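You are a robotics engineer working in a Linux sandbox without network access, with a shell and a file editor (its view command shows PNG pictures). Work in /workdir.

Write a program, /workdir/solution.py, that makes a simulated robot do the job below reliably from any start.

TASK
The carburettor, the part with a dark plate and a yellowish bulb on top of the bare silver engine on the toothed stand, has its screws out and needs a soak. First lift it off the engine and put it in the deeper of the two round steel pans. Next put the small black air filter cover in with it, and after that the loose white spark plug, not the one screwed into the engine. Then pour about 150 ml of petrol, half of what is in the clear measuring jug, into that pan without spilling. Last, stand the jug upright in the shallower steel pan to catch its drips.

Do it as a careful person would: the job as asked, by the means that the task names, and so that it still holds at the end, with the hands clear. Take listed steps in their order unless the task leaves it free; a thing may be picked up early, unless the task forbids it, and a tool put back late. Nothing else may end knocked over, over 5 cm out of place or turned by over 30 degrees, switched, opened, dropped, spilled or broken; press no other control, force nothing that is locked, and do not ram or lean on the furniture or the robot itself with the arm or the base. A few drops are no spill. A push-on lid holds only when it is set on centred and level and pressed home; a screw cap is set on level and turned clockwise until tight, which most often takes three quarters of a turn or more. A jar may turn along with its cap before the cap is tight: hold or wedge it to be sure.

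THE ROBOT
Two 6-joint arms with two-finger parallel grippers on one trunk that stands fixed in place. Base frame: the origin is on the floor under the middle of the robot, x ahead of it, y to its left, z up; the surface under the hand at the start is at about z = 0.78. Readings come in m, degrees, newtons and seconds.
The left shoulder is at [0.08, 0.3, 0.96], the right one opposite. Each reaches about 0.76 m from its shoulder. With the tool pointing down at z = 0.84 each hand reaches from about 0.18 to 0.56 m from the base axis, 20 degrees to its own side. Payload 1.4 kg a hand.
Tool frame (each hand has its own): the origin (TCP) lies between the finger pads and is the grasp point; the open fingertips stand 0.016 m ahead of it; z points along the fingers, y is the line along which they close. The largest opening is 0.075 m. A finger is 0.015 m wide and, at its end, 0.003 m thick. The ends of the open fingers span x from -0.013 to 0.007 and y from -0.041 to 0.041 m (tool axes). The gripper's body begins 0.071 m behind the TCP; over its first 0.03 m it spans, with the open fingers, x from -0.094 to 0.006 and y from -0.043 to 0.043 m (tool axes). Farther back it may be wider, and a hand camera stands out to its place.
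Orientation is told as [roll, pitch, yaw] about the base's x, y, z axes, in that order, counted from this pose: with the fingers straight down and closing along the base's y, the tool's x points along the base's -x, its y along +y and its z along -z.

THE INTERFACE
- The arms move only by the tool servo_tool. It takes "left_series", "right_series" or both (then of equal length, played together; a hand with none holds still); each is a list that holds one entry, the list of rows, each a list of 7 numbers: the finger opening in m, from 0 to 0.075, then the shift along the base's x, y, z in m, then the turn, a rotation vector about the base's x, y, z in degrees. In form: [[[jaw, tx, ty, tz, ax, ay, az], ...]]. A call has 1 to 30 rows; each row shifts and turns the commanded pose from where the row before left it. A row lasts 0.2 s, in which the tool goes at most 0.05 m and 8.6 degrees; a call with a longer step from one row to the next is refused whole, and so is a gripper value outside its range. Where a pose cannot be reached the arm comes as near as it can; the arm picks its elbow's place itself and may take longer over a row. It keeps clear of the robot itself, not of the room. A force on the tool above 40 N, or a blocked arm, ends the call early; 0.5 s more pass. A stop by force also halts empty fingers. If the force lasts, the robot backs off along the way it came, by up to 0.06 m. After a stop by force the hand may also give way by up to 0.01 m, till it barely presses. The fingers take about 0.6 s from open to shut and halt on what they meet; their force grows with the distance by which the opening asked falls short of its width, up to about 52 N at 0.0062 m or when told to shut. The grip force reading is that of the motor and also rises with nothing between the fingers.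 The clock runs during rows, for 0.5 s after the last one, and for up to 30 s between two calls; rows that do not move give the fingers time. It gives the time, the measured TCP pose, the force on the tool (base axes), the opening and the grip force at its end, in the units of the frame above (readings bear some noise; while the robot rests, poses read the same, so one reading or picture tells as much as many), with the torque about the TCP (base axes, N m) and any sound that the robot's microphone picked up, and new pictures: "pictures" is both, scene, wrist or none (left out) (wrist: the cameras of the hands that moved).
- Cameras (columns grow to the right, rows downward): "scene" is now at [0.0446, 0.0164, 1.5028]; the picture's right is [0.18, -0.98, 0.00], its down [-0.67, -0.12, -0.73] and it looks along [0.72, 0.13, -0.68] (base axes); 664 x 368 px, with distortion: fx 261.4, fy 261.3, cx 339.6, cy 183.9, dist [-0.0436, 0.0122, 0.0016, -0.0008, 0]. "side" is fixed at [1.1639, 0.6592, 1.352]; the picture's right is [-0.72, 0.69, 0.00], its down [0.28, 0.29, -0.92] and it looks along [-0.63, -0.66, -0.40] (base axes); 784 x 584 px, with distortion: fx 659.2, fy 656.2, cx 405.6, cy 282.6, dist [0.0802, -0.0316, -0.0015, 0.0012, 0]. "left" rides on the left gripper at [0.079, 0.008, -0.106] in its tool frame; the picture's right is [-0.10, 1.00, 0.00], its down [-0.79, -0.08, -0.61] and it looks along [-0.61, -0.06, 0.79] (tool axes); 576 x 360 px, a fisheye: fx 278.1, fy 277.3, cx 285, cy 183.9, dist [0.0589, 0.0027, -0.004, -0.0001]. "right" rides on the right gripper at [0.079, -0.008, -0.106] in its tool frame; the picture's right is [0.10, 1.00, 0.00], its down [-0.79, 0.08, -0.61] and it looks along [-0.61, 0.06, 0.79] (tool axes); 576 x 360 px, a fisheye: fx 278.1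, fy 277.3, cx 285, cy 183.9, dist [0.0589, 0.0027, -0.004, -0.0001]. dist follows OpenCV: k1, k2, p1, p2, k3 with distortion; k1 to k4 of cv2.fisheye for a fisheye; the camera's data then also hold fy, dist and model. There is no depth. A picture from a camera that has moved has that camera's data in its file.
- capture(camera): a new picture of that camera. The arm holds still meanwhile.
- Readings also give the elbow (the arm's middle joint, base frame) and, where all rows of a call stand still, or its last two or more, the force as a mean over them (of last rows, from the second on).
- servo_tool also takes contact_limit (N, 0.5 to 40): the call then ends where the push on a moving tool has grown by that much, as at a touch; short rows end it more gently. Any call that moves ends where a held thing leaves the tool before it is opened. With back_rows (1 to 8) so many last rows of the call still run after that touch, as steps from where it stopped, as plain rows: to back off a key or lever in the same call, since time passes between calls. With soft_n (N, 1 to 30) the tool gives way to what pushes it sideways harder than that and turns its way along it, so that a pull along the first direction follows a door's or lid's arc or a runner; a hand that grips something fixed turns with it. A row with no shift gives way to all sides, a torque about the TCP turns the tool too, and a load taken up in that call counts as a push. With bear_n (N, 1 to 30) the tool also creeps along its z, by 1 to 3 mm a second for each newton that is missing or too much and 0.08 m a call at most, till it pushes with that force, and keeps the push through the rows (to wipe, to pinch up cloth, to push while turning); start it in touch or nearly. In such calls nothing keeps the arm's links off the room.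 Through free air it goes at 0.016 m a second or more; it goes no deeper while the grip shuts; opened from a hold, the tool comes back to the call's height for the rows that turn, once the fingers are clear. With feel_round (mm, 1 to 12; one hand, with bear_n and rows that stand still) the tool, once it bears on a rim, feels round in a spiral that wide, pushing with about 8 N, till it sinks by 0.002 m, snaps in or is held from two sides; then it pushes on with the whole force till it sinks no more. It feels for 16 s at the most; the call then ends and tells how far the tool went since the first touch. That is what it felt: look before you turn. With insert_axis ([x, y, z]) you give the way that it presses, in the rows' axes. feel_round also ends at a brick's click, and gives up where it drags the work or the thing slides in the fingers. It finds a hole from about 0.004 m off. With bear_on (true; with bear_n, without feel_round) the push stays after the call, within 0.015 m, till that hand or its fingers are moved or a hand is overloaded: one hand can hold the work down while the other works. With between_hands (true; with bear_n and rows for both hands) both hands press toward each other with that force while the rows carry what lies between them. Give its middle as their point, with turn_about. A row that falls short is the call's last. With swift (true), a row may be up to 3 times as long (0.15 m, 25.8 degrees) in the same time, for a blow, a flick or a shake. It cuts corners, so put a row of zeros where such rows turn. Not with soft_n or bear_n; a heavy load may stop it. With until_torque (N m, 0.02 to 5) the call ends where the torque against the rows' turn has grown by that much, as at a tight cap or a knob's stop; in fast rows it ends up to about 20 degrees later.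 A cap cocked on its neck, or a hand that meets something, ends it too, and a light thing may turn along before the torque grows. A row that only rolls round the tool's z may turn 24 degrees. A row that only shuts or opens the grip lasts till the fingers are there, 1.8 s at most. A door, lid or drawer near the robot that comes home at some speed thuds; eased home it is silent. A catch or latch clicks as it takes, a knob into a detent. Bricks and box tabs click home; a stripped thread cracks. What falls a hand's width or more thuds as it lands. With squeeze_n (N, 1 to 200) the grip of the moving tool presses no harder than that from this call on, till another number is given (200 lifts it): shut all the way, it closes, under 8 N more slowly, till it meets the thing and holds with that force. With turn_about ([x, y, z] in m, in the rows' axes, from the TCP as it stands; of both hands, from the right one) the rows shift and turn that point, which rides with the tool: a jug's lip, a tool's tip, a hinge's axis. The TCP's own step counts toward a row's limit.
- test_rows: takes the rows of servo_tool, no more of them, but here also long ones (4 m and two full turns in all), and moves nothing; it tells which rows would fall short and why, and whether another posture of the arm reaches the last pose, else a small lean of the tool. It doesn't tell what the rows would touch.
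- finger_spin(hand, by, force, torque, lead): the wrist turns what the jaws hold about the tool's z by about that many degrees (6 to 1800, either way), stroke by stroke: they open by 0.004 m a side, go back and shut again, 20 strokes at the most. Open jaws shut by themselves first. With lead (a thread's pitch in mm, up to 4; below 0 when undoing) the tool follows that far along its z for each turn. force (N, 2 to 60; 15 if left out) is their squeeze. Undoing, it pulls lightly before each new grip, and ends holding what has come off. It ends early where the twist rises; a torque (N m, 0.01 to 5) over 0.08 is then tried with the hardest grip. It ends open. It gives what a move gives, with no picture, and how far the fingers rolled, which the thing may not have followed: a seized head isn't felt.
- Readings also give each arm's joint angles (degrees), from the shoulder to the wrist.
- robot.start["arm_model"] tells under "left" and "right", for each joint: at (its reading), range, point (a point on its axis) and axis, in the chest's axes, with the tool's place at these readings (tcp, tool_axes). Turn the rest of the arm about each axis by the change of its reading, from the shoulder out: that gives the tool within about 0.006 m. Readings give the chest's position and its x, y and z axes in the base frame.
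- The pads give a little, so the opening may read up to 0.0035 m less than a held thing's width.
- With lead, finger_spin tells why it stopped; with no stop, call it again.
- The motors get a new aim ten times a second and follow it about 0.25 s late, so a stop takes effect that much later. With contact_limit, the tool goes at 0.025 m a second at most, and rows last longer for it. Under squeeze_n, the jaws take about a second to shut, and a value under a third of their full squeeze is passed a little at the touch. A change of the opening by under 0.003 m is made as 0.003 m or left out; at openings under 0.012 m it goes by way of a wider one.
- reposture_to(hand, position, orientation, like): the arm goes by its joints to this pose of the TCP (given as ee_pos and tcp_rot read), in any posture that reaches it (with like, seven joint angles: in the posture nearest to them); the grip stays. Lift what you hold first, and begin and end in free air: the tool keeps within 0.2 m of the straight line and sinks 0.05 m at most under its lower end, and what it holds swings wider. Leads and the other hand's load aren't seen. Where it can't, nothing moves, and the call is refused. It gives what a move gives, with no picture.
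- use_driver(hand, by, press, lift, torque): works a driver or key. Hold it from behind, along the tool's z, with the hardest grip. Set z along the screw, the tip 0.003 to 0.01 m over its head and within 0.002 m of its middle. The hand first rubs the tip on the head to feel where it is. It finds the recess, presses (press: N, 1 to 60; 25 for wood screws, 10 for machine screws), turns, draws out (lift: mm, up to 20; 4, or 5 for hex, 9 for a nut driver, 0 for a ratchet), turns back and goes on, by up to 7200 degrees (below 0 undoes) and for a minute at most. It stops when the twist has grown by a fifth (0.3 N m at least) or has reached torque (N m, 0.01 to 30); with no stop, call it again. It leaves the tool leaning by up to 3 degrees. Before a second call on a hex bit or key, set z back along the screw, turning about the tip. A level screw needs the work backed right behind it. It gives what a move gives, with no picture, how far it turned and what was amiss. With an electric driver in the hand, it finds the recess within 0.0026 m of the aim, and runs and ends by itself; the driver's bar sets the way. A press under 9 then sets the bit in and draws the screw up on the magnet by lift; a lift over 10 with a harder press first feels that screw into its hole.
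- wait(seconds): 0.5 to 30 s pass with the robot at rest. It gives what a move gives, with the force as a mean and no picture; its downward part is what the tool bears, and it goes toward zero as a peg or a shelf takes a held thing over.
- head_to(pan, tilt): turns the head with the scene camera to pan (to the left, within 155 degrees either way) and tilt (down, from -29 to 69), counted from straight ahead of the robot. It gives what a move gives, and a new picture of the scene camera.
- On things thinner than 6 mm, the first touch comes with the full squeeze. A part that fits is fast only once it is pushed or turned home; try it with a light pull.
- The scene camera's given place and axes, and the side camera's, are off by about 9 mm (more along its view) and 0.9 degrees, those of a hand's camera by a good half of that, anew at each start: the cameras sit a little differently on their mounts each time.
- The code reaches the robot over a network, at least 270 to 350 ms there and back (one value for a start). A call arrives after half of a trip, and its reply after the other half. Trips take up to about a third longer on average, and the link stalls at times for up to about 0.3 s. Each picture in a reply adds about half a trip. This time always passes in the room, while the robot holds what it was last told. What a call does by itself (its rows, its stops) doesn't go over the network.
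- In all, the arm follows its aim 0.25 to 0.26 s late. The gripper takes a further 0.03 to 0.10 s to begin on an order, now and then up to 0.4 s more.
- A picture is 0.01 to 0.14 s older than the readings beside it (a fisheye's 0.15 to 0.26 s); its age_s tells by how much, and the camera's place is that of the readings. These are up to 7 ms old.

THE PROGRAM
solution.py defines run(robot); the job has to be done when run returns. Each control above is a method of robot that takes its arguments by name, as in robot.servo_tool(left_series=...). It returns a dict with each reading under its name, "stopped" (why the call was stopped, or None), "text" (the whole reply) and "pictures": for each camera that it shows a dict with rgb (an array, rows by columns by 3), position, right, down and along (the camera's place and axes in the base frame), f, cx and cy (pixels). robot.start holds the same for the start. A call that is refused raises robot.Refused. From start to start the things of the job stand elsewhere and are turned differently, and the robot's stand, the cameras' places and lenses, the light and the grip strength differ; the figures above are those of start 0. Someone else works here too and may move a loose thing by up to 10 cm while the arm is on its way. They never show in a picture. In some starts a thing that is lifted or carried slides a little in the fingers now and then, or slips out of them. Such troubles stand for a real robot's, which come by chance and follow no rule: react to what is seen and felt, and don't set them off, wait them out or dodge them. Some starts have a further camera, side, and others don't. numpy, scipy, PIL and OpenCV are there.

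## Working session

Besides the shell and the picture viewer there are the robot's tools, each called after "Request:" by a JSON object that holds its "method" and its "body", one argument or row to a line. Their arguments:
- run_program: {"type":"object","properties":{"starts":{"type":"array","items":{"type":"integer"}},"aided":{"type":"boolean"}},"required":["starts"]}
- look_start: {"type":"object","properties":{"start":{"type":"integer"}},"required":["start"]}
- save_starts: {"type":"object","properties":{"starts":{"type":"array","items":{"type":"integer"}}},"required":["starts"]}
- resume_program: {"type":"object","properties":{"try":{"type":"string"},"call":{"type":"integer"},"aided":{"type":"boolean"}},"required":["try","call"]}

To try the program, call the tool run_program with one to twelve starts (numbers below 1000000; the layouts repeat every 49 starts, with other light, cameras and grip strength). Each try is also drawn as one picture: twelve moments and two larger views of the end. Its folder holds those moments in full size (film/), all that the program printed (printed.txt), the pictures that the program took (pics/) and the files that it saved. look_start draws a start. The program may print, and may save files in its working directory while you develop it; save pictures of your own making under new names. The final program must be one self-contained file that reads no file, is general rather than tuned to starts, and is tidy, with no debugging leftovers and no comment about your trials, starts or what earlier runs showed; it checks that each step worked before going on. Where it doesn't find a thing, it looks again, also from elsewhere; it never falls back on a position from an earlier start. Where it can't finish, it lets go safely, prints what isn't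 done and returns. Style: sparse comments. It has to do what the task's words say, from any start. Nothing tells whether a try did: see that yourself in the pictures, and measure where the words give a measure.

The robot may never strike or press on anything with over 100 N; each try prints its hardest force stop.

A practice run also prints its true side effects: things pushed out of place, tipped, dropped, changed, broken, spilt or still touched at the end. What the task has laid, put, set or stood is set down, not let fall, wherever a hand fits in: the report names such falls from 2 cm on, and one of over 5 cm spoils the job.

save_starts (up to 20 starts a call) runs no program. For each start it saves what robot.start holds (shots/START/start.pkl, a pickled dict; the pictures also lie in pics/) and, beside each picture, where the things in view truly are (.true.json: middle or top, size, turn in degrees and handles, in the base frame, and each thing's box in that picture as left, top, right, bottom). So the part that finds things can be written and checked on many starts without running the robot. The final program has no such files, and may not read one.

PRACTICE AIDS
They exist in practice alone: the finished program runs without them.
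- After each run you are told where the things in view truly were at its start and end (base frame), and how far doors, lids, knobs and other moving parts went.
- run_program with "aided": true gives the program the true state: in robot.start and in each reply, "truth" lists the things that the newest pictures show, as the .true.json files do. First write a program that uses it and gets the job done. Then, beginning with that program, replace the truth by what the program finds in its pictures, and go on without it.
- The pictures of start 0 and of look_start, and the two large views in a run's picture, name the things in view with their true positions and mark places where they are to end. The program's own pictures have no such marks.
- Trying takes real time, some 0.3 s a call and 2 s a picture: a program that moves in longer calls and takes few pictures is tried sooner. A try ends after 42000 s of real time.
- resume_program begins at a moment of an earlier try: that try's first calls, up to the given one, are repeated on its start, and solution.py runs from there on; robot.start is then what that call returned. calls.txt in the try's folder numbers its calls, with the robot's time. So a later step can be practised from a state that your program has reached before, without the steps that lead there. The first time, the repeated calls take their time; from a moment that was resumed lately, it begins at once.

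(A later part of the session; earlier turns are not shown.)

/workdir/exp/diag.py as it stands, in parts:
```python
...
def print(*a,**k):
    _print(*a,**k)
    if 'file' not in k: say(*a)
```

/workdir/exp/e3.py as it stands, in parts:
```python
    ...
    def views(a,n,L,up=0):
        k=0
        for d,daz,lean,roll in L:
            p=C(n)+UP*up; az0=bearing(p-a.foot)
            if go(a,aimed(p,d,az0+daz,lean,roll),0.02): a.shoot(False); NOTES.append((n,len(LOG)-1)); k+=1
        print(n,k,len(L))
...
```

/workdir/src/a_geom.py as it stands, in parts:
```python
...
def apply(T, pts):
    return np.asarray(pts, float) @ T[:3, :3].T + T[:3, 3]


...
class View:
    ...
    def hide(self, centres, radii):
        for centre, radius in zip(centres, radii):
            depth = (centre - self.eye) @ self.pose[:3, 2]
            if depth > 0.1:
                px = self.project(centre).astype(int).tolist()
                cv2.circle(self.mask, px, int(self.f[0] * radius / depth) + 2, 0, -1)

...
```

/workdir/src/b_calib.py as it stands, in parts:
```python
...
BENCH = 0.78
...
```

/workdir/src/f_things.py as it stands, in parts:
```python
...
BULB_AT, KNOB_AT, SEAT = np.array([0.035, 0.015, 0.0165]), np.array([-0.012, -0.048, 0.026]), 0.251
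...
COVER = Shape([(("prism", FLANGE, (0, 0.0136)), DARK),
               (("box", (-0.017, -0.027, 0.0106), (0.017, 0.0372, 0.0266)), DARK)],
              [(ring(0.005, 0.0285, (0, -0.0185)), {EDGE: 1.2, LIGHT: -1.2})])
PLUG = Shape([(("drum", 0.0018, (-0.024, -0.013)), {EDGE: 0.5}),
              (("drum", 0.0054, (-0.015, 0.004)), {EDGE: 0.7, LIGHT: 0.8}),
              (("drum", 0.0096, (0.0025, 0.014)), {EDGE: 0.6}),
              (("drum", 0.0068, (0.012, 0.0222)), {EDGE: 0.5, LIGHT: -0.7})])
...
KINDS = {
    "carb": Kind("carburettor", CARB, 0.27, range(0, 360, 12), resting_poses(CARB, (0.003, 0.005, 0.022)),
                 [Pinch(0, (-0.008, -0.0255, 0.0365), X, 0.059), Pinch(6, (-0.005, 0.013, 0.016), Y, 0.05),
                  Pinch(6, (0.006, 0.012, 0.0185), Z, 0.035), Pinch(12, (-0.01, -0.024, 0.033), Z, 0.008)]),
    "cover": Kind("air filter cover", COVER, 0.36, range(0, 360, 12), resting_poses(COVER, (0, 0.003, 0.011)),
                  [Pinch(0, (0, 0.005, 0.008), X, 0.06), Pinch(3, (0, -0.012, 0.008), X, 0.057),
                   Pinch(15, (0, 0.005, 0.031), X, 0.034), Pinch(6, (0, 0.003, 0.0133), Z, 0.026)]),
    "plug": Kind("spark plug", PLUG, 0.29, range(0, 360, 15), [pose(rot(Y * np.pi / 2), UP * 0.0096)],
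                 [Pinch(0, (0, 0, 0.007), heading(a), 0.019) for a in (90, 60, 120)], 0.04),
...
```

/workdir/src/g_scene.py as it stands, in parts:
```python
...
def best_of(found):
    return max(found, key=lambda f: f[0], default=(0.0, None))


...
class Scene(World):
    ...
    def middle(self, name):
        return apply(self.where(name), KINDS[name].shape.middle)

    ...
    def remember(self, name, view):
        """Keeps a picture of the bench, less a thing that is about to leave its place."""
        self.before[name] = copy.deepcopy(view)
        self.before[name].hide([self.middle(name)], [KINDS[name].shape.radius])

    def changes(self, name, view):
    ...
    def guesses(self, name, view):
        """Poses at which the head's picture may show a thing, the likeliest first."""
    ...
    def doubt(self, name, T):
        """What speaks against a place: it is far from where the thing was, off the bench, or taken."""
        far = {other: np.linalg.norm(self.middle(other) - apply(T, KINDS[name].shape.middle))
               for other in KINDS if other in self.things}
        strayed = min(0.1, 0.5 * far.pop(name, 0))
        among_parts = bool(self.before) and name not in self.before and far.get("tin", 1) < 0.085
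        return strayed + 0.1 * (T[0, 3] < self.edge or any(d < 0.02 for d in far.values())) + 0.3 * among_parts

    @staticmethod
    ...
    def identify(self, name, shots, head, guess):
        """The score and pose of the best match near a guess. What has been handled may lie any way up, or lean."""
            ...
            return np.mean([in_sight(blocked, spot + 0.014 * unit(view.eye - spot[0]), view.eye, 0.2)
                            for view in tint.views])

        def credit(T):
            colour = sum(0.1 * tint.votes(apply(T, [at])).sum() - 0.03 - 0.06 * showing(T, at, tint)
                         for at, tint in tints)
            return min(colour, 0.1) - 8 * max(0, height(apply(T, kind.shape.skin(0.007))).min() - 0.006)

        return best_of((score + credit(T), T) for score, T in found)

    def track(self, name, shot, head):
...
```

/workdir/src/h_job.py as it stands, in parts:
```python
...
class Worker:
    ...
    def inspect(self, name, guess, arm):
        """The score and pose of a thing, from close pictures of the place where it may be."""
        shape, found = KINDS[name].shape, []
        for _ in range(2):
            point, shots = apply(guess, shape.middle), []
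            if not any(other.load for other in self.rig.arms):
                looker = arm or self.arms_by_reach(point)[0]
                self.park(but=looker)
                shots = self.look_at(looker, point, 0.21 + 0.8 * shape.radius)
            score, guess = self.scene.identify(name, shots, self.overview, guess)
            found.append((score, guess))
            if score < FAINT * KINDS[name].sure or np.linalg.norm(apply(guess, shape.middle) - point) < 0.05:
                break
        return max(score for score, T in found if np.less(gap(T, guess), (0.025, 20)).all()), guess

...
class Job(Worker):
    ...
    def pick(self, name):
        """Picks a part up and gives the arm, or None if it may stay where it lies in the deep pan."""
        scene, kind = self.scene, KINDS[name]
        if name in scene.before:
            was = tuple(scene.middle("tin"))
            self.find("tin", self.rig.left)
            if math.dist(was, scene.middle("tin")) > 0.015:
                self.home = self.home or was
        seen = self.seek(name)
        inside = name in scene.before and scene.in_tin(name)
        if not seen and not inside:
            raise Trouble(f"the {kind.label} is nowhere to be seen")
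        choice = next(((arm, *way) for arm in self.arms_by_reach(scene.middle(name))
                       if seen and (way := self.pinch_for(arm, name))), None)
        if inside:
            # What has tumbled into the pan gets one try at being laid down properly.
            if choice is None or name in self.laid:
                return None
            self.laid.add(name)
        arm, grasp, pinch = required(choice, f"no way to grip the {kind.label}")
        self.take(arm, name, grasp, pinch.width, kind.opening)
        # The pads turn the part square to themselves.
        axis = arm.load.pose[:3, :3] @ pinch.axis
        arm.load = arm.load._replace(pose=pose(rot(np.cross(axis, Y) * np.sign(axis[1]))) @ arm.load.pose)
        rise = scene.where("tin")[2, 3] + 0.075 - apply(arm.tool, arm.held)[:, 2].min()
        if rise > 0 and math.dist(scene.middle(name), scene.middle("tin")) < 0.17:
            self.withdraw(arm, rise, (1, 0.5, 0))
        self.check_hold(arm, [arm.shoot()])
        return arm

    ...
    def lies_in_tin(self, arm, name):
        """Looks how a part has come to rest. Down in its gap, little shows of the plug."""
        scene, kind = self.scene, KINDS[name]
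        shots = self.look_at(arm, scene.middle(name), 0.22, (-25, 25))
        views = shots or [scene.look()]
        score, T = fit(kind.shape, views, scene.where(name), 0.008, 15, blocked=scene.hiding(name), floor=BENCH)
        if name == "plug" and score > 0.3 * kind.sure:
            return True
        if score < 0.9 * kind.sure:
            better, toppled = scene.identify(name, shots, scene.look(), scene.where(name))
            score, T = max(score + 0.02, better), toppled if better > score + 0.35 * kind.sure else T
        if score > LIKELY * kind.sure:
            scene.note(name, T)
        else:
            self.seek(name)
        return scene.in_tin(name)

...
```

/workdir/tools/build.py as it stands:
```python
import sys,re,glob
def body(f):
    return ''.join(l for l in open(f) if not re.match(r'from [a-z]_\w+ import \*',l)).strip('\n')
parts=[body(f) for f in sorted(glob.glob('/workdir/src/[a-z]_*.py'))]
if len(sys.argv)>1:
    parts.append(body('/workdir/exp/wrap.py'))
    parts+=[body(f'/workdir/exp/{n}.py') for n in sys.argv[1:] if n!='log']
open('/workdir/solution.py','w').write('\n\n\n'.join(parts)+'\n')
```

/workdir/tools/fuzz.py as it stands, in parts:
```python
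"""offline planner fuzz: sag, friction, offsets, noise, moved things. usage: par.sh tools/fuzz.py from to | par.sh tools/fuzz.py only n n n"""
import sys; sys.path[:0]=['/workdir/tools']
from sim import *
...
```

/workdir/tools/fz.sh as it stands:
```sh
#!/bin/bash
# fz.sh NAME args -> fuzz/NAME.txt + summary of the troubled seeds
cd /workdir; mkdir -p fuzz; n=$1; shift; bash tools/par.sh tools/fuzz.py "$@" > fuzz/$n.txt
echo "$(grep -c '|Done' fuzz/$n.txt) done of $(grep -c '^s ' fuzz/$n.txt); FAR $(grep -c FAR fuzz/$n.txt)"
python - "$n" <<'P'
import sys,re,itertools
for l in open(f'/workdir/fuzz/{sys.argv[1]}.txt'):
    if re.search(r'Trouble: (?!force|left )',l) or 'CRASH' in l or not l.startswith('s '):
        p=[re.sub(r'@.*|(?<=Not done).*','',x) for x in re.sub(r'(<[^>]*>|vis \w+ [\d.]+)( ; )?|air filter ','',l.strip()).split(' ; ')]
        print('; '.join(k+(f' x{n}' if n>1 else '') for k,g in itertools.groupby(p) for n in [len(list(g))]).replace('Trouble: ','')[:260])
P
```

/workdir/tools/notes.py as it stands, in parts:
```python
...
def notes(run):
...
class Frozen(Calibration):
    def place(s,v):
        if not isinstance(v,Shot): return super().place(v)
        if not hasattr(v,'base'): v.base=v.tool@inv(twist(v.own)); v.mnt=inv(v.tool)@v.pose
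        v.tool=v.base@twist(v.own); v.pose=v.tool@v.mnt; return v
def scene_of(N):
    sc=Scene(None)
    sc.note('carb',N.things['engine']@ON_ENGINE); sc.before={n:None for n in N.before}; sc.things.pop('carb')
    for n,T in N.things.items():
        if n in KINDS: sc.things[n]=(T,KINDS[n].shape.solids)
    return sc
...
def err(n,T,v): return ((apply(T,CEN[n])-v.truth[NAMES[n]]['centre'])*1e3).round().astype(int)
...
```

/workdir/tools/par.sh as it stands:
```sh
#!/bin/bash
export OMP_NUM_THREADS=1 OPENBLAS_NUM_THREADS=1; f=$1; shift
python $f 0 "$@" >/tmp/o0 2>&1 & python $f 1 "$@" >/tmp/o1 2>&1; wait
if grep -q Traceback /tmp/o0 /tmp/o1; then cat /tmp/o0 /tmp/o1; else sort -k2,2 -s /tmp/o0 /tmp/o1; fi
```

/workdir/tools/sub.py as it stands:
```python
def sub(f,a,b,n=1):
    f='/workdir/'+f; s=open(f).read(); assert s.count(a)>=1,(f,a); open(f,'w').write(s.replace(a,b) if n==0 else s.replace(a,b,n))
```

```bash
cd /workdir && cat > /tmp/e.py <<'EOF'
import sys; sys.path.insert(0,'/workdir/tools')
from sub import sub
sub('src/f_things.py','PLUG, 0.29,','PLUG, 0.34,')
sub('src/h_job.py','name == "plug" and score > 0.3 * kind.sure','name == "plug" and score > 0.25 * kind.sure')
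sub('src/h_job.py','shape.middle) - point) < 0.05:','shape.middle) - point) < 0.03:')
sub('src/g_scene.py','''        """Keeps a picture of the bench, less a thing that is about to leave its place."""
        self.before[name] = copy.deepcopy(view)
        self.before[name].hide([self.middle(name)], [KINDS[name].shape.radius])
''','''        """Keeps a picture from before a part is picked up. The seat that it leaves on the engine is no news."""
        self.before[name] = copy.deepcopy(view)
        if self.middle(name)[2] > BENCH + SEAT:
            self.before[name].hide([self.middle(name)], [KINDS[name].shape.radius])
''')
sub('src/g_scene.py','''        among_parts = bool(self.before) and name not in self.before and far.get("tin", 1) < 0.085
        return strayed + 0.1 * (T[0, 3] < self.edge or any(d < 0.02 for d in far.values())) + 0.3 * among_parts
''','''        unfit = T[0, 3] < self.edge or any(d < 0.02 for d in far.values())
        return strayed + 0.1 * unfit + 0.3 * self.among_parts(name, T)

    def among_parts(self, name, T):
        """Tells whether a match lies among other parts in the deep pan, though the thing has not been let go there."""
        if not self.before.keys() - {name} or name == "tin":
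            return False
        tin = self.middle("tin")[:2]
        brought = name in self.before and math.dist(self.middle(name)[:2], tin) < 0.16
        return not brought and math.dist(apply(T, KINDS[name].shape.middle)[:2], tin) < 0.085
''')
sub('src/g_scene.py','''        return best_of((score + credit(T), T) for score, T in found)
''','''        return best_of((score + credit(T) - 0.3 * self.among_parts(name, T), T) for score, T in found)
''')
sub('src/h_job.py','''            if choice is None or name in self.laid:
                return None
''','''            if choice is None or name in self.laid:
                print(f"The {kind.label} has slipped; it seems to lie in the deep pan and stays there.")
                return None
''')
EOF
python /tmp/e.py; cat > tools/d7.py <<'EOF'
from notes import *
for run,n,idx in (('035_start423','plug',(273,279,321)),('035_start424','plug',(289,))):
    c,NS=notes(run); first=None
    for N in NS:
        if N.what=='identify' and N.name==n and n in N.before:
            first=first or N; sc=scene_of(N); sc.things[n]=(first.things[n],PLUG.solids)
            s,T=sc.identify(n,N.views[:-1],N.views[-1],N.T); print(run,N.views[0].i,round(N.out[0],2),'->',round(s,2),apply(T,PLUG.middle).round(3))
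c,NS=notes('035_start422')
N=[N for N in NS if N.what=='identify' and N.name=='cover']; sc=scene_of(N[1]); sc.things['cover']=(N[0].out[1],COVER.solids); sc.remember('cover',N[0].views[-1]); sc.things['cover']=(N[1].things['cover'],COVER.solids); sc.edge=0.29
print([err('cover',T,N[1].views[0]) for T in sc.guesses('cover',N[1].views[-1])])
EOF
python tools/d7.py
```

```text
035_start423 245 0.14 -> 0.14 [0.305 0.413 0.788]
035_start423 253 0.11 -> 0.11 [0.305 0.46  0.789]
035_start423 259 0.13 -> 0.13 [0.312 0.216 0.79 ]
035_start423 269 0.29 -> -0.01 [ 0.305 -0.177  0.858]
035_start423 275 0.3 -> 0.0 [ 0.343 -0.154  0.834]
035_start423 317 0.29 -> -0.01 [ 0.36  -0.197  0.795]
035_start424 257 0.1 -> 0.1 [0.441 0.208 0.799]
035_start424 268 0.19 -> 0.19 [0.524 0.002 0.789]
035_start424 276 0.21 -> 0.21 [0.489 0.153 0.793]
035_start424 285 0.32 -> 0.02 [ 0.424 -0.156  0.8  ]
[array([-5, -9,  0])]
```

```bash
cd /workdir && bash tools/fz.sh f 0 6 && python tools/build.py && awk 'length>120' solution.py; python tools/unused.py; grep -n "open(\|pickle\|truth\|json\|import " solution.py; wc -l solution.py; cp solution.py old/solution_036.py; cp -r src old/src_036
```

```text
6 done of 6; FAR 0
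1:import copy
2:import functools
3:import itertools
4:import math
5:from collections import namedtuple
7:import cv2
8:import numpy as np
9:from scipy import ndimage, optimize
10:from scipy.sparse import csgraph
11:from scipy.spatial import ConvexHull
12:from scipy.spatial.transform import Rotation
2250 solution.py
```

Request:
{"method": "run_program", "body": {
  "starts": [425,426,427,428,429,430,431,432,433,434]
}}

```text
start 425: the program ran to its end; ended at 1060 s after 411 calls; force stops 0; side effects: none; picture: runs/036_start425/film.png
truly, at the start (base frame, m): carburettor middle [0.462, 0.174, 1.049], turned -125.0 degrees; steel wash tin middle [0.446, -0.076, 0.809], turned -125.0 degrees; air filter cover middle [0.299, 0.422, 0.793], turned -172.0 degrees; new spark plug middle [0.3, 0.284, 0.789], turned -90.0 degrees; measuring jug middle [0.417, -0.445, 0.852], turned 91.0 degrees; screw dish middle [0.629, -0.306, 0.801], turned -81.0 degrees; sprocket engine stand middle [0.457, 0.165, 0.85], turned -90.0 degrees; starter cup middle [0.441, 0.187, 0.982], turned to 0.0 degrees (shut 0.0, open 360.0); bare engine middle [0.456, 0.18, 0.985], turned -125.0 degrees; choke lever middle [0.433, 0.198, 1.059], turned to 0.0 degrees (shut 0.0, open 40.0); intake block middle [0.467, 0.159, 1.021], turned -125.0 degrees; stop switch wire middle [0.539, 0.237, 0.992]; primer bulb middle [0.449, 0.133, 1.046], slid to -0.0 (shut 0.0, open 0.006); throttle lever middle [0.481, 0.138, 1.046], turned to -0.0 degrees (shut 0.0, open 60.0); spark plug middle [0.521, 0.113, 0.97], turned -125.0 degrees; oily cotton rag middle [0.562, -0.638, 0.794]
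truly, at the end (base frame, m): carburettor middle [0.442, -0.066, 0.802], turned -148.0 degrees; steel wash tin middle [0.453, -0.077, 0.809], turned -125.0 degrees; air filter cover middle [0.437, -0.066, 0.834], turned 40.0 degrees; new spark plug middle [0.492, -0.102, 0.792], turned 21.0 degrees; measuring jug middle [0.636, -0.319, 0.866], turned -76.0 degrees; screw dish middle [0.629, -0.306, 0.801], turned -80.0 degrees; starter cup middle [0.442, 0.188, 0.982], turned to 0.0 degrees (shut 0.0, open 360.0); bare engine middle [0.456, 0.18, 0.985], turned -125.0 degrees
truly, parts that move: starter cup turns from 0 (shut) to 360 (open) degrees: 0 at the start, 0 to 0 on the way, 0 at the end; choke lever turns from 0 (shut) to 40 (open) degrees: 0 at the start, 0 to 0 on the way, 0 at the end; primer bulb slides from 0 (shut) to 6 (open) mm: -0 at the start, -0 to -0 on the way, -0 at the end; throttle lever turns from 0 (shut) to 60 (open) degrees: -0 at the start, -0 to -0 on the way, -0 at the end; toolbox hasp turns from 186 (shut) to 0 (open) degrees: -0 at the start, -0 to -0 on the way, -0 at the end
Trouble: the air filter cover has been moved
Done; poured about 148 of 305 ml.

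start 426: the program ran to its end; ended at 920 s after 362 calls; force stops 0; side effects: none; picture: runs/036_start426/film.png
truly, at the start (base frame, m): carburettor middle [0.512, 0.224, 1.049], turned -125.0 degrees; steel wash tin middle [0.39, 0.002, 0.809], turned 177.0 degrees; air filter cover middle [0.365, 0.519, 0.793], turned -32.0 degrees; new spark plug middle [0.35, 0.334, 0.789], turned -90.0 degrees; measuring jug middle [0.529, -0.325, 0.852], turned 1.0 degrees; screw dish middle [0.639, -0.042, 0.801], turned 60.0 degrees; starter cup middle [0.491, 0.237, 0.982], turned to 0.0 degrees (shut 0.0, open 360.0); sprocket engine stand middle [0.507, 0.215, 0.85], turned -90.0 degrees; bare engine middle [0.506, 0.23, 0.985], turned -125.0 degrees; choke lever middle [0.483, 0.248, 1.059], turned to 0.0 degrees (shut 0.0, open 40.0); intake block middle [0.517, 0.209, 1.021], turned -125.0 degrees; primer bulb middle [0.499, 0.183, 1.046], slid to -0.0 (shut 0.0, open 0.006); throttle lever middle [0.531, 0.188, 1.046], turned to -0.0 degrees (shut 0.0, open 60.0); stop switch wire middle [0.589, 0.287, 0.992]; spark plug middle [0.571, 0.163, 0.97], turned -125.0 degrees; oily cotton rag middle [0.612, -0.588, 0.794]
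truly, at the end (base frame, m): carburettor middle [0.394, 0.01, 0.802], turned -173.0 degrees; steel wash tin middle [0.401, 0.0, 0.809], turned 173.0 degrees; air filter cover middle [0.382, 0.01, 0.834], turned -163.0 degrees; new spark plug middle [0.44, -0.003, 0.793], turned 1.0 degrees; measuring jug middle [0.65, -0.052, 0.866], turned -53.0 degrees; screw dish middle [0.639, -0.042, 0.801], turned 61.0 degrees; starter cup middle [0.491, 0.237, 0.982], turned to 0.0 degrees (shut 0.0, open 360.0); bare engine middle [0.506, 0.23, 0.985], turned -125.0 degrees
truly, parts that move: starter cup turns from 0 (shut) to 360 (open) degrees: 0 at the start, 0 to 0 on the way, 0 at the end; choke lever turns from 0 (shut) to 40 (open) degrees: 0 at the start, 0 to 0 on the way, 0 at the end; primer bulb slides from 0 (shut) to 6 (open) mm: -0 at the start, -0 to -0 on the way, -0 at the end; throttle lever turns from 0 (shut) to 60 (open) degrees: -0 at the start, -0 to -0 on the way, -0 at the end; toolbox hasp turns from 186 (shut) to 0 (open) degrees: -0 at the start, -0 to -0 on the way, -0 at the end
Done; poured about 154 of 302 ml.

start 427: the program ran to its end; ended at 1071 s after 402 calls; force stops 0; side effects: none; picture: runs/036_start427/film.png
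truly, at the start (base frame, m): carburettor middle [0.512, 0.124, 1.049], turned -125.0 degrees; steel wash tin middle [0.394, -0.124, 0.809], turned -10.0 degrees; air filter cover middle [0.453, 0.302, 0.793], turned -131.0 degrees; new spark plug middle [0.35, 0.234, 0.789], turned -90.0 degrees; measuring jug middle [0.555, -0.463, 0.852], turned 73.0 degrees; screw dish middle [0.668, -0.161, 0.801], turned 1.0 degrees; starter cup middle [0.491, 0.137, 0.982], turned to 0.0 degrees (shut 0.0, open 360.0); sprocket engine stand middle [0.507, 0.115, 0.85], turned -90.0 degrees; bare engine middle [0.506, 0.13, 0.985], turned -125.0 degrees; choke lever middle [0.483, 0.148, 1.059], turned to 0.0 degrees (shut 0.0, open 40.0); stop switch wire middle [0.589, 0.187, 0.992]; intake block middle [0.517, 0.109, 1.021], turned -125.0 degrees; primer bulb middle [0.499, 0.083, 1.046], slid to -0.0 (shut 0.0, open 0.006); throttle lever middle [0.531, 0.088, 1.046], turned to -0.0 degrees (shut 0.0, open 60.0); spark plug middle [0.571, 0.063, 0.97], turned -125.0 degrees
truly, at the end (base frame, m): carburettor middle [0.391, -0.119, 0.802], turned -168.0 degrees; steel wash tin middle [0.397, -0.124, 0.809], turned -9.0 degrees; air filter cover middle [0.38, -0.12, 0.834], turned -160.0 degrees; new spark plug middle [0.452, -0.112, 0.793], turned -152.0 degrees; measuring jug middle [0.671, -0.172, 0.866], turned -64.0 degrees; screw dish middle [0.668, -0.161, 0.801], turned 1.0 degrees
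truly, parts that move: starter cup turns from 0 (shut) to 360 (open) degrees: 0 at the start, 0 to 0 on the way, 0 at the end; choke lever turns from 0 (shut) to 40 (open) degrees: 0 at the start, 0 to 0.1 on the way, 0.1 at the end; primer bulb slides from 0 (shut) to 6 (open) mm: -0 at the start, -0 to -0 on the way, -0 at the end; throttle lever turns from 0 (shut) to 60 (open) degrees: -0 at the start, -0 to -0 on the way, -0 at the end; toolbox hasp turns from 186 (shut) to 0 (open) degrees: -0 at the start, -0 to -0 on the way, -0 at the end
Done; poured about 147 of 306 ml.

start 428: the program ran to its end; ended at 906 s after 340 calls; force stops 0; side effects: none; picture: runs/036_start428/film.png
truly, at the start (base frame, m): carburettor middle [0.512, 0.224, 1.049], turned -125.0 degrees; steel wash tin middle [0.404, -0.039, 0.809], turned 84.0 degrees; air filter cover middle [0.34, 0.429, 0.793], turned -15.0 degrees; new spark plug middle [0.35, 0.334, 0.789], turned -90.0 degrees; measuring jug middle [0.368, -0.269, 0.852], turned -116.0 degrees; screw dish middle [0.714, -0.145, 0.801], turned -177.0 degrees; sprocket engine stand middle [0.507, 0.215, 0.85], turned -90.0 degrees; starter cup middle [0.491, 0.237, 0.982], turned to 0.0 degrees (shut 0.0, open 360.0); bare engine middle [0.506, 0.23, 0.985], turned -125.0 degrees; choke lever middle [0.483, 0.248, 1.059], turned to 0.0 degrees (shut 0.0, open 40.0); intake block middle [0.517, 0.209, 1.021], turned -125.0 degrees; primer bulb middle [0.499, 0.183, 1.046], slid to -0.0 (shut 0.0, open 0.006); throttle lever middle [0.531, 0.188, 1.046], turned to -0.0 degrees (shut 0.0, open 60.0); stop switch wire middle [0.589, 0.287, 0.992]; spark plug middle [0.571, 0.163, 0.97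], turned -125.0 degrees; oily cotton rag middle [0.612, -0.588, 0.794]
truly, at the end (base frame, m): carburettor middle [0.405, -0.034, 0.802], turned -168.0 degrees; steel wash tin middle [0.41, -0.042, 0.809], turned 86.0 degrees; air filter cover middle [0.394, -0.032, 0.834], turned -160.0 degrees; new spark plug middle [0.445, -0.075, 0.799], turned -143.0 degrees; measuring jug middle [0.718, -0.152, 0.866], turned -61.0 degrees; screw dish middle [0.714, -0.145, 0.801], turned -176.0 degrees; starter cup middle [0.491, 0.237, 0.982], turned to 0.0 degrees (shut 0.0, open 360.0); bare engine middle [0.506, 0.23, 0.985], turned -125.0 degrees
truly, parts that move: starter cup turns from 0 (shut) to 360 (open) degrees: 0 at the start, 0 to 0 on the way, 0 at the end; choke lever turns from 0 (shut) to 40 (open) degrees: 0 at the start, 0 to 0 on the way, 0 at the end; primer bulb slides from 0 (shut) to 6 (open) mm: -0 at the start, -0 to -0 on the way, -0 at the end; throttle lever turns from 0 (shut) to 60 (open) degrees: -0 at the start, -0 to -0 on the way, -0 at the end; toolbox hasp turns from 186 (shut) to 0 (open) degrees: -0 at the start, -0 to -0 on the way, -0 at the end
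Done; poured about 163 of 303 ml.

start 429: the program ran to its end; ended at 917 s after 341 calls; force stops 0; side effects: none; picture: runs/036_start429/film.png
truly, at the start (base frame, m): carburettor middle [0.512, 0.174, 1.049], turned -125.0 degrees; steel wash tin middle [0.404, -0.13, 0.809], turned 173.0 degrees; air filter cover middle [0.36, 0.402, 0.793], turned 160.0 degrees; new spark plug middle [0.35, 0.284, 0.789], turned -90.0 degrees; measuring jug middle [0.456, -0.386, 0.852], turned 39.0 degrees; screw dish middle [0.639, -0.098, 0.801], turned 139.0 degrees; starter cup middle [0.491, 0.187, 0.982], turned to 0.0 degrees (shut 0.0, open 360.0); sprocket engine stand middle [0.507, 0.165, 0.85], turned -90.0 degrees; bare engine middle [0.506, 0.18, 0.985], turned -125.0 degrees; choke lever middle [0.483, 0.198, 1.059], turned to 0.0 degrees (shut 0.0, open 40.0); intake block middle [0.517, 0.159, 1.021], turned -125.0 degrees; primer bulb middle [0.499, 0.133, 1.046], slid to -0.0 (shut 0.0, open 0.006); stop switch wire middle [0.589, 0.237, 0.992]; throttle lever middle [0.531, 0.138, 1.046], turned to -0.0 degrees (shut 0.0, open 60.0); spark plug middle [0.571, 0.113, 0.97], turned -125.0 degrees
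truly, at the end (base frame, m): carburettor middle [0.398, -0.128, 0.802], turned -164.0 degrees; steel wash tin middle [0.404, -0.13, 0.809], turned 173.0 degrees; air filter cover middle [0.387, -0.127, 0.834], turned 23.0 degrees; new spark plug middle [0.451, -0.139, 0.793], turned 19.0 degrees; measuring jug middle [0.643, -0.108, 0.866], turned -56.0 degrees; screw dish middle [0.639, -0.098, 0.801], turned 140.0 degrees
truly, parts that move: starter cup turns from 0 (shut) to 360 (open) degrees: 0 at the start, 0 to 0 on the way, 0 at the end; choke lever turns from 0 (shut) to 40 (open) degrees: 0 at the start, 0 to 0.1 on the way, 0.1 at the end; primer bulb slides from 0 (shut) to 6 (open) mm: -0 at the start, -0 to -0 on the way, -0 at the end; throttle lever turns from 0 (shut) to 60 (open) degrees: -0 at the start, -0 to -0 on the way, -0 at the end
Done; poured about 144 of 312 ml.

start 430: the program ran to its end; ended at 906 s after 350 calls; force stops 0; side effects: none; picture: runs/036_start430/film.png
truly, at the start (base frame, m): carburettor middle [0.562, 0.124, 1.049], turned -125.0 degrees; steel wash tin middle [0.412, -0.143, 0.809], turned -90.0 degrees; air filter cover middle [0.493, 0.419, 0.793], turned 69.0 degrees; new spark plug middle [0.4, 0.234, 0.789], turned -90.0 degrees; measuring jug middle [0.422, -0.369, 0.852], turned 52.0 degrees; screw dish middle [0.759, -0.337, 0.801], turned -147.0 degrees; starter cup middle [0.541, 0.137, 0.982], turned to 0.0 degrees (shut 0.0, open 360.0); sprocket engine stand middle [0.557, 0.115, 0.85], turned -90.0 degrees; bare engine middle [0.556, 0.13, 0.985], turned -125.0 degrees; choke lever middle [0.533, 0.148, 1.059], turned to 0.0 degrees (shut 0.0, open 40.0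); stop switch wire middle [0.639, 0.187, 0.992]; intake block middle [0.567, 0.109, 1.021], turned -125.0 degrees; primer bulb middle [0.549, 0.083, 1.046], slid to -0.0 (shut 0.0, open 0.006); throttle lever middle [0.581, 0.088, 1.046], turned to -0.0 degrees (shut 0.0, open 60.0); spark plug middle [0.621, 0.063, 0.97], turned -125.0 degrees; oily cotton rag middle [0.662, -0.688, 0.794]
truly, at the end (base frame, m): carburettor middle [0.406, -0.138, 0.802], turned -169.0 degrees; steel wash tin middle [0.414, -0.142, 0.809], turned -89.0 degrees; air filter cover middle [0.397, -0.135, 0.834], turned 21.0 degrees; new spark plug middle [0.455, -0.155, 0.792], turned 10.0 degrees; measuring jug middle [0.762, -0.353, 0.866], turned -89.0 degrees; screw dish middle [0.759, -0.337, 0.801], turned -147.0 degrees
truly, parts that move: starter cup turns from 0 (shut) to 360 (open) degrees: 0 at the start, 0 to 0 on the way, 0 at the end; choke lever turns from 0 (shut) to 40 (open) degrees: 0 at the start, 0 to 0 on the way, 0 at the end; primer bulb slides from 0 (shut) to 6 (open) mm: -0 at the start, -0 to -0 on the way, -0 at the end; throttle lever turns from 0 (shut) to 60 (open) degrees: -0 at the start, -0 to -0 on the way, -0 at the end
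Done; poured about 149 of 300 ml.

start 431: the program ran to its end; ended at 980 s after 366 calls; force stops 0; side effects: none; picture: runs/036_start431/film.png
truly, at the start (base frame, m): carburettor middle [0.512, 0.124, 1.049], turned -125.0 degrees; steel wash tin middle [0.414, -0.169, 0.809], turned 2.0 degrees; air filter cover middle [0.485, 0.415, 0.793], turned -170.0 degrees; new spark plug middle [0.35, 0.234, 0.789], turned -90.0 degrees; measuring jug middle [0.548, -0.424, 0.852], turned -9.0 degrees; screw dish middle [0.69, -0.156, 0.801], turned -65.0 degrees; starter cup middle [0.491, 0.137, 0.982], turned to 0.0 degrees (shut 0.0, open 360.0); sprocket engine stand middle [0.507, 0.115, 0.85], turned -90.0 degrees; bare engine middle [0.506, 0.13, 0.985], turned -125.0 degrees; choke lever middle [0.483, 0.148, 1.059], turned to 0.0 degrees (shut 0.0, open 40.0); stop switch wire middle [0.589, 0.187, 0.992]; intake block middle [0.517, 0.109, 1.021], turned -125.0 degrees; primer bulb middle [0.499, 0.083, 1.046], slid to -0.0 (shut 0.0, open 0.006); throttle lever middle [0.531, 0.088, 1.046], turned to -0.0 degrees (shut 0.0, open 60.0); spark plug middle [0.571, 0.063, 0.97], turned -125.0 degrees
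truly, at the end (base frame, m): carburettor middle [0.403, -0.24, 0.802], turned -158.0 degrees; steel wash tin middle [0.415, -0.241, 0.809], turned 5.0 degrees; air filter cover middle [0.385, -0.255, 0.828], turned -156.0 degrees; new spark plug middle [0.459, -0.25, 0.792], turned -67.0 degrees; measuring jug middle [0.693, -0.166, 0.866], turned -63.0 degrees; screw dish middle [0.69, -0.156, 0.801], turned -65.0 degrees; throttle lever middle [0.4, -0.281, 0.799], turned to -0.0 degrees (shut 0.0, open 60.0); choke lever middle [0.392, -0.205, 0.812], turned to 0.0 degrees (shut 0.0, open 40.0)
truly, parts that move: starter cup turns from 0 (shut) to 360 (open) degrees: 0 at the start, 0 to 0 on the way, 0 at the end; choke lever turns from 0 (shut) to 40 (open) degrees: 0 at the start, 0 to 0 on the way, 0 at the end; primer bulb slides from 0 (shut) to 6 (open) mm: -0 at the start, -0 to -0 on the way, -0 at the end; throttle lever turns from 0 (shut) to 60 (open) degrees: -0 at the start, -0 to -0 on the way, -0 at the end; toolbox hasp turns from 186 (shut) to 0 (open) degrees: -0 at the start, -0 to -0 on the way, -0 at the end
Done; poured about 146 of 302 ml.

start 432: the program ran to its end; ended at 945 s after 368 calls; force stops 0; side effects: none; picture: runs/036_start432/film.png
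truly, at the start (base frame, m): carburettor middle [0.512, 0.174, 1.049], turned -125.0 degrees; steel wash tin middle [0.389, -0.127, 0.809], turned -132.0 degrees; air filter cover middle [0.424, 0.395, 0.793], turned -48.0 degrees; new spark plug middle [0.35, 0.284, 0.789], turned -90.0 degrees; measuring jug middle [0.56, -0.432, 0.852], turned 19.0 degrees; screw dish middle [0.647, -0.143, 0.801], turned -37.0 degrees; starter cup middle [0.491, 0.187, 0.982], turned to 0.0 degrees (shut 0.0, open 360.0); sprocket engine stand middle [0.507, 0.165, 0.85], turned -90.0 degrees; bare engine middle [0.506, 0.18, 0.985], turned -125.0 degrees; choke lever middle [0.483, 0.198, 1.059], turned to 0.0 degrees (shut 0.0, open 40.0); intake block middle [0.517, 0.159, 1.021], turned -125.0 degrees; primer bulb middle [0.499, 0.133, 1.046], slid to -0.0 (shut 0.0, open 0.006); stop switch wire middle [0.589, 0.237, 0.992]; throttle lever middle [0.531, 0.138, 1.046], turned to -0.0 degrees (shut 0.0, open 60.0); spark plug middle [0.571, 0.113, 0.97], turned -125.0 degrees; oily cotton rag middle [0.612, -0.638, 0.794]
truly, at the end (base frame, m): carburettor middle [0.381, -0.119, 0.802], turned -168.0 degrees; steel wash tin middle [0.392, -0.125, 0.809], turned -131.0 degrees; air filter cover middle [0.368, -0.116, 0.834], turned -160.0 degrees; new spark plug middle [0.434, -0.126, 0.793], turned 46.0 degrees; measuring jug middle [0.655, -0.153, 0.866], turned -71.0 degrees; screw dish middle [0.647, -0.143, 0.801], turned -37.0 degrees
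truly, parts that move: starter cup turns from 0 (shut) to 360 (open) degrees: 0 at the start, 0 to 0 on the way, 0 at the end; choke lever turns from 0 (shut) to 40 (open) degrees: 0 at the start, 0 to 1.8 on the way, 1.8 at the end; primer bulb slides from 0 (shut) to 6 (open) mm: -0 at the start, -0 to -0 on the way, -0 at the end; throttle lever turns from 0 (shut) to 60 (open) degrees: -0 at the start, -0 to -0 on the way, -0 at the end; toolbox hasp turns from 186 (shut) to 0 (open) degrees: -0 at the start, -0 to -0 on the way, -0 at the end
Done; poured about 152 of 309 ml.

start 433: the program ran to its end; ended at 897 s after 345 calls; force stops 0; side effects: none; picture: runs/036_start433/film.png
truly, at the start (base frame, m): carburettor middle [0.512, 0.224, 1.049], turned -125.0 degrees; steel wash tin middle [0.432, -0.016, 0.809], turned 97.0 degrees; air filter cover middle [0.525, 0.415, 0.793], turned 82.0 degrees; new spark plug middle [0.35, 0.334, 0.789], turned -90.0 degrees; measuring jug middle [0.478, -0.384, 0.852], turned 80.0 degrees; screw dish middle [0.67, -0.25, 0.801], turned 144.0 degrees; sprocket engine stand middle [0.507, 0.215, 0.85], turned -90.0 degrees; starter cup middle [0.491, 0.237, 0.982], turned to 0.0 degrees (shut 0.0, open 360.0); bare engine middle [0.506, 0.23, 0.985], turned -125.0 degrees; choke lever middle [0.483, 0.248, 1.059], turned to 0.0 degrees (shut 0.0, open 40.0); intake block middle [0.517, 0.209, 1.021], turned -125.0 degrees; primer bulb middle [0.499, 0.183, 1.046], slid to -0.0 (shut 0.0, open 0.006); throttle lever middle [0.531, 0.188, 1.046], turned to -0.0 degrees (shut 0.0, open 60.0); stop switch wire middle [0.589, 0.287, 0.992]; spark plug middle [0.571, 0.163, 0.97], turned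 -125.0 degrees; oily cotton rag middle [0.612, -0.588, 0.794]
truly, at the end (base frame, m): carburettor middle [0.424, -0.014, 0.802], turned -149.0 degrees; steel wash tin middle [0.433, -0.016, 0.809], turned 96.0 degrees; air filter cover middle [0.414, -0.011, 0.834], turned 41.0 degrees; new spark plug middle [0.479, -0.017, 0.793], turned -31.0 degrees; measuring jug middle [0.677, -0.262, 0.866], turned -72.0 degrees; screw dish middle [0.67, -0.25, 0.801], turned 144.0 degrees; starter cup middle [0.491, 0.237, 0.982], turned to 0.0 degrees (shut 0.0, open 360.0); bare engine middle [0.506, 0.23, 0.985], turned -125.0 degrees
truly, parts that move: starter cup turns from 0 (shut) to 360 (open) degrees: 0 at the start, 0 to 0 on the way, 0 at the end; choke lever turns from 0 (shut) to 40 (open) degrees: 0 at the start, 0 to 0.3 on the way, 0.3 at the end; primer bulb slides from 0 (shut) to 6 (open) mm: -0 at the start, -0 to -0 on the way, -0 at the end; throttle lever turns from 0 (shut) to 60 (open) degrees: -0 at the start, -0 to -0 on the way, -0 at the end; toolbox hasp turns from 186 (shut) to 0 (open) degrees: -0 at the start, -0 to -0 on the way, -0 at the end
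Done; poured about 165 of 290 ml.

start 434: the program ran to its end; ended at 881 s after 335 calls; force stops 0; side effects: none; picture: runs/036_start434/film.png
truly, at the start (base frame, m): carburettor middle [0.562, 0.124, 1.049], turned -125.0 degrees; steel wash tin middle [0.453, -0.137, 0.809], turned 8.0 degrees; air filter cover middle [0.456, 0.405, 0.793], turned -23.0 degrees; new spark plug middle [0.4, 0.234, 0.789], turned -90.0 degrees; measuring jug middle [0.449, -0.371, 0.852], turned -75.0 degrees; screw dish middle [0.721, -0.166, 0.801], turned 128.0 degrees; starter cup middle [0.541, 0.137, 0.982], turned to 0.0 degrees (shut 0.0, open 360.0); sprocket engine stand middle [0.557, 0.115, 0.85], turned -90.0 degrees; bare engine middle [0.556, 0.13, 0.985], turned -125.0 degrees; choke lever middle [0.533, 0.148, 1.059], turned to 0.0 degrees (shut 0.0, open 40.0); stop switch wire middle [0.639, 0.187, 0.992]; intake block middle [0.567, 0.109, 1.021], turned -125.0 degrees; primer bulb middle [0.549, 0.083, 1.046], slid to -0.0 (shut 0.0, open 0.006); throttle lever middle [0.581, 0.088, 1.046], turned to -0.0 degrees (shut 0.0, open 60.0); spark plug middle [0.621, 0.063, 0.97], turned -125.0 degrees
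truly, at the end (base frame, m): carburettor middle [0.447, -0.137, 0.802], turned -168.0 degrees; steel wash tin middle [0.453, -0.137, 0.809], turned 8.0 degrees; air filter cover middle [0.437, -0.143, 0.834], turned -157.0 degrees; new spark plug middle [0.501, -0.141, 0.792], turned -58.0 degrees; measuring jug middle [0.726, -0.176, 0.866], turned -94.0 degrees; screw dish middle [0.721, -0.166, 0.801], turned 128.0 degrees
truly, parts that move: starter cup turns from 0 (shut) to 360 (open) degrees: 0 at the start, 0 to 0 on the way, 0 at the end; choke lever turns from 0 (shut) to 40 (open) degrees: 0 at the start, 0 to 0 on the way, 0 at the end; primer bulb slides from 0 (shut) to 6 (open) mm: -0 at the start, -0 to -0 on the way, -0 at the end; throttle lever turns from 0 (shut) to 60 (open) degrees: -0 at the start, -0 to -0 on the way, -0 at the end
Done; poured about 151 of 310 ml.
```

```bash
cd /workdir; cat tools/ends.py; python tools/ends.py 036
```

```text
"""ends.py RUNNO -> v/ends.png (last head picture), v/levels.png (held upright jug before / after the pour), v/tins.png"""
import sys,glob,cv2,numpy as np,os
def lab(im,t): im=im.copy(); cv2.putText(im,t,(4,16),0,0.55,(0,255,255),2); return im
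def grid(ims,n):
    while len(ims)%n: ims.append(ims[0]*0)
    return np.vstack([np.hstack(ims[i:i+n]) for i in range(0,len(ims),n)])
E,L=[],[]
for d in sorted(glob.glob(f'/workdir/runs/{sys.argv[1]}_start*')):
    k=d.split('start')[1]; f=cv2.imread(d+'/film.png')
    E.append(lab(cv2.resize(f[400:600,960:1280][50:190,60:290],None,fx=1.7,fy=1.7,interpolation=cv2.INTER_CUBIC),k))
    S=sorted(glob.glob(d+'/pics/*_scene.png')); R=sorted(glob.glob(d+'/pics/*_right.png')); n=lambda f:int(os.path.basename(f)[:3])
    if len(S)>3:
        E[-1]=lab(cv2.resize(cv2.imread(S[-1])[90:310,170:530],E[-1].shape[1::-1],interpolation=cv2.INTER_CUBIC),k)
        L.append(lab(cv2.resize(cv2.imread([r for r in R if n(r)>n(S[-2])][0])[0:230,330:576],None,fx=1.4,fy=1.4,interpolation=cv2.INTER_CUBIC),k))
cv2.imwrite('/workdir/v/ends.png',grid(E,4)); cv2.imwrite('/workdir/v/levels.png',grid(L,5))
```

View /workdir/v/ends.png

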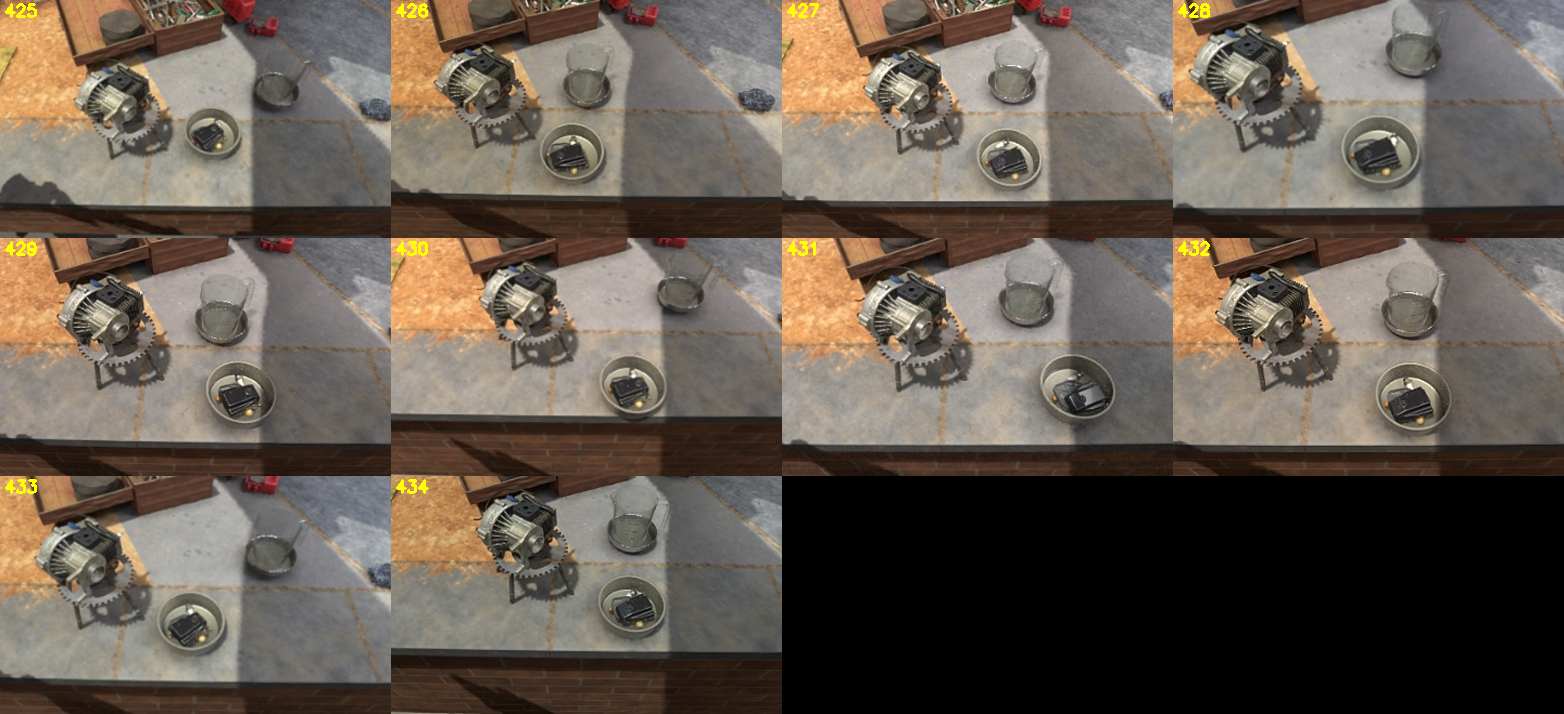

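View /workdir/v/levels.png

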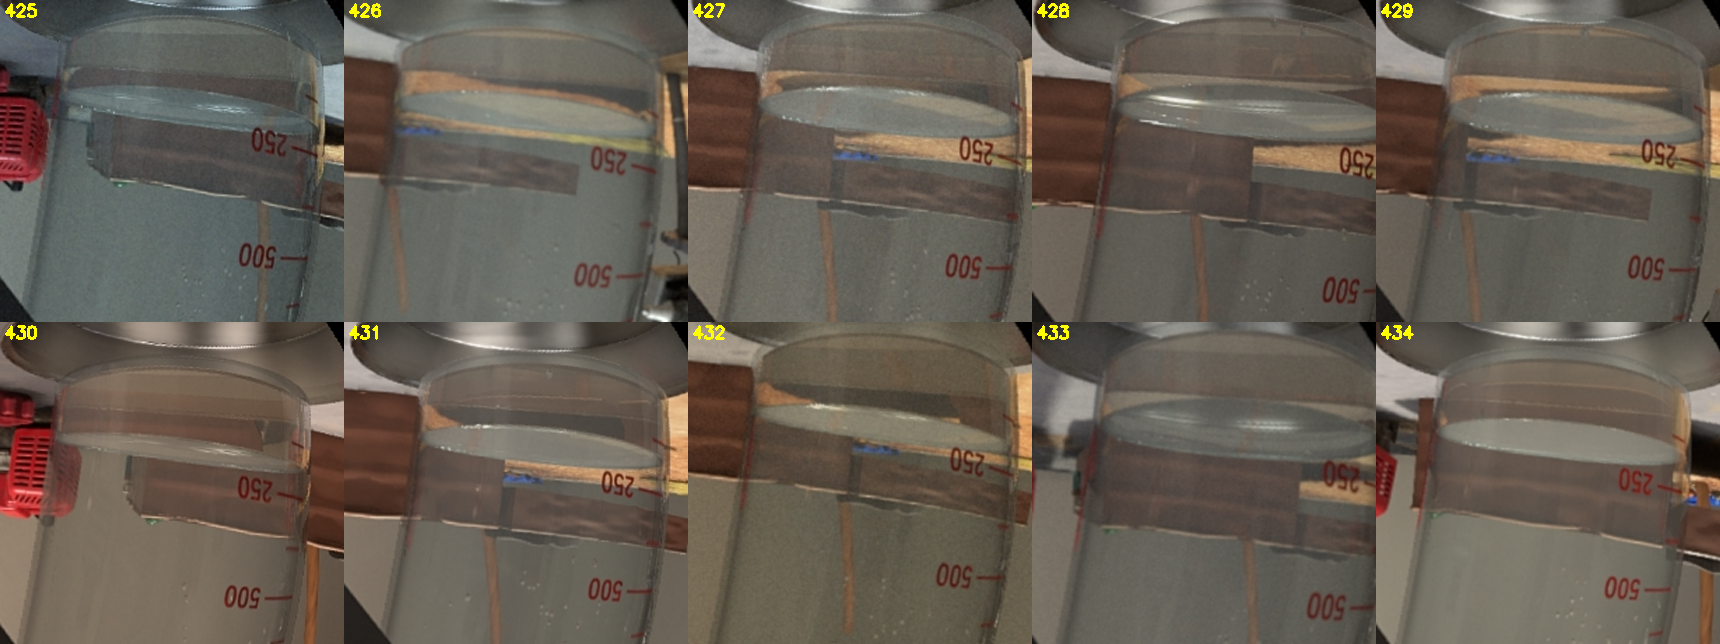

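```bash
cd /workdir && cmp solution.py old/solution_036.py && grep -n "#" solution.py | cut -c1-140; grep -n -i "trial\|earlier\|debug\|run \|start [0-9]\|todo" solution.py; grep -n "print(" solution.py | cut -c1-140
```

```text
118:        # A nearly stretched elbow counts as a limit.
335:    # joint zeros, arm foot, camera mount, give of the joints under load
543:# pose: of the thing in the tool's axes; origin: the tool's pose when it was taken
887:# Kinds of marks: any edge, a step in brightness, a step in yellowness, red print.
1381:    # The jug's own bottom looks like a very low level.
1583:# At this tilt the jug holds 150 ml; each degree more or less changes that by so much.
1586:# The pads lie along the handle's bar, which slopes outwards a little.
1588:# bearing, distance and height of the tool from the arm's foot; its azimuth, lean and roll
1690:        # The clear jug is easy to mistake from afar, and no arm may go low before its place is sure.
1952:            # What has tumbled into the pan gets one try at being laid down properly.
1959:        # The pads turn the part square to themselves.
731:        run = np.roll(a, -1, 0) - a
739:    p, run = p - a, np.subtract(b, a)
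740:    p = p - np.clip(p @ run / (run @ run), 0, 1)[..., None] * run + 1e-9
975:            run = np.r_[0, np.cumsum(np.linalg.norm(np.diff(flat(points), axis=0), axis=1) + 1e-9)]
1954:                print(f"The {kind.label} has slipped; it seems to lie in the deep pan and stays there.")
2119:            print("The petrol's level is too faint to read; going by the jug's tilt.")
2223:                print(f"Trouble: {reason}")
2245:            print(f"Not done ({reason}): " + "; ".join(text for text, _, _ in steps[k:]))
2249:        print(f"Done; poured about {job.full - job.left_over:.0f} of {job.full:.0f} ml.")
```

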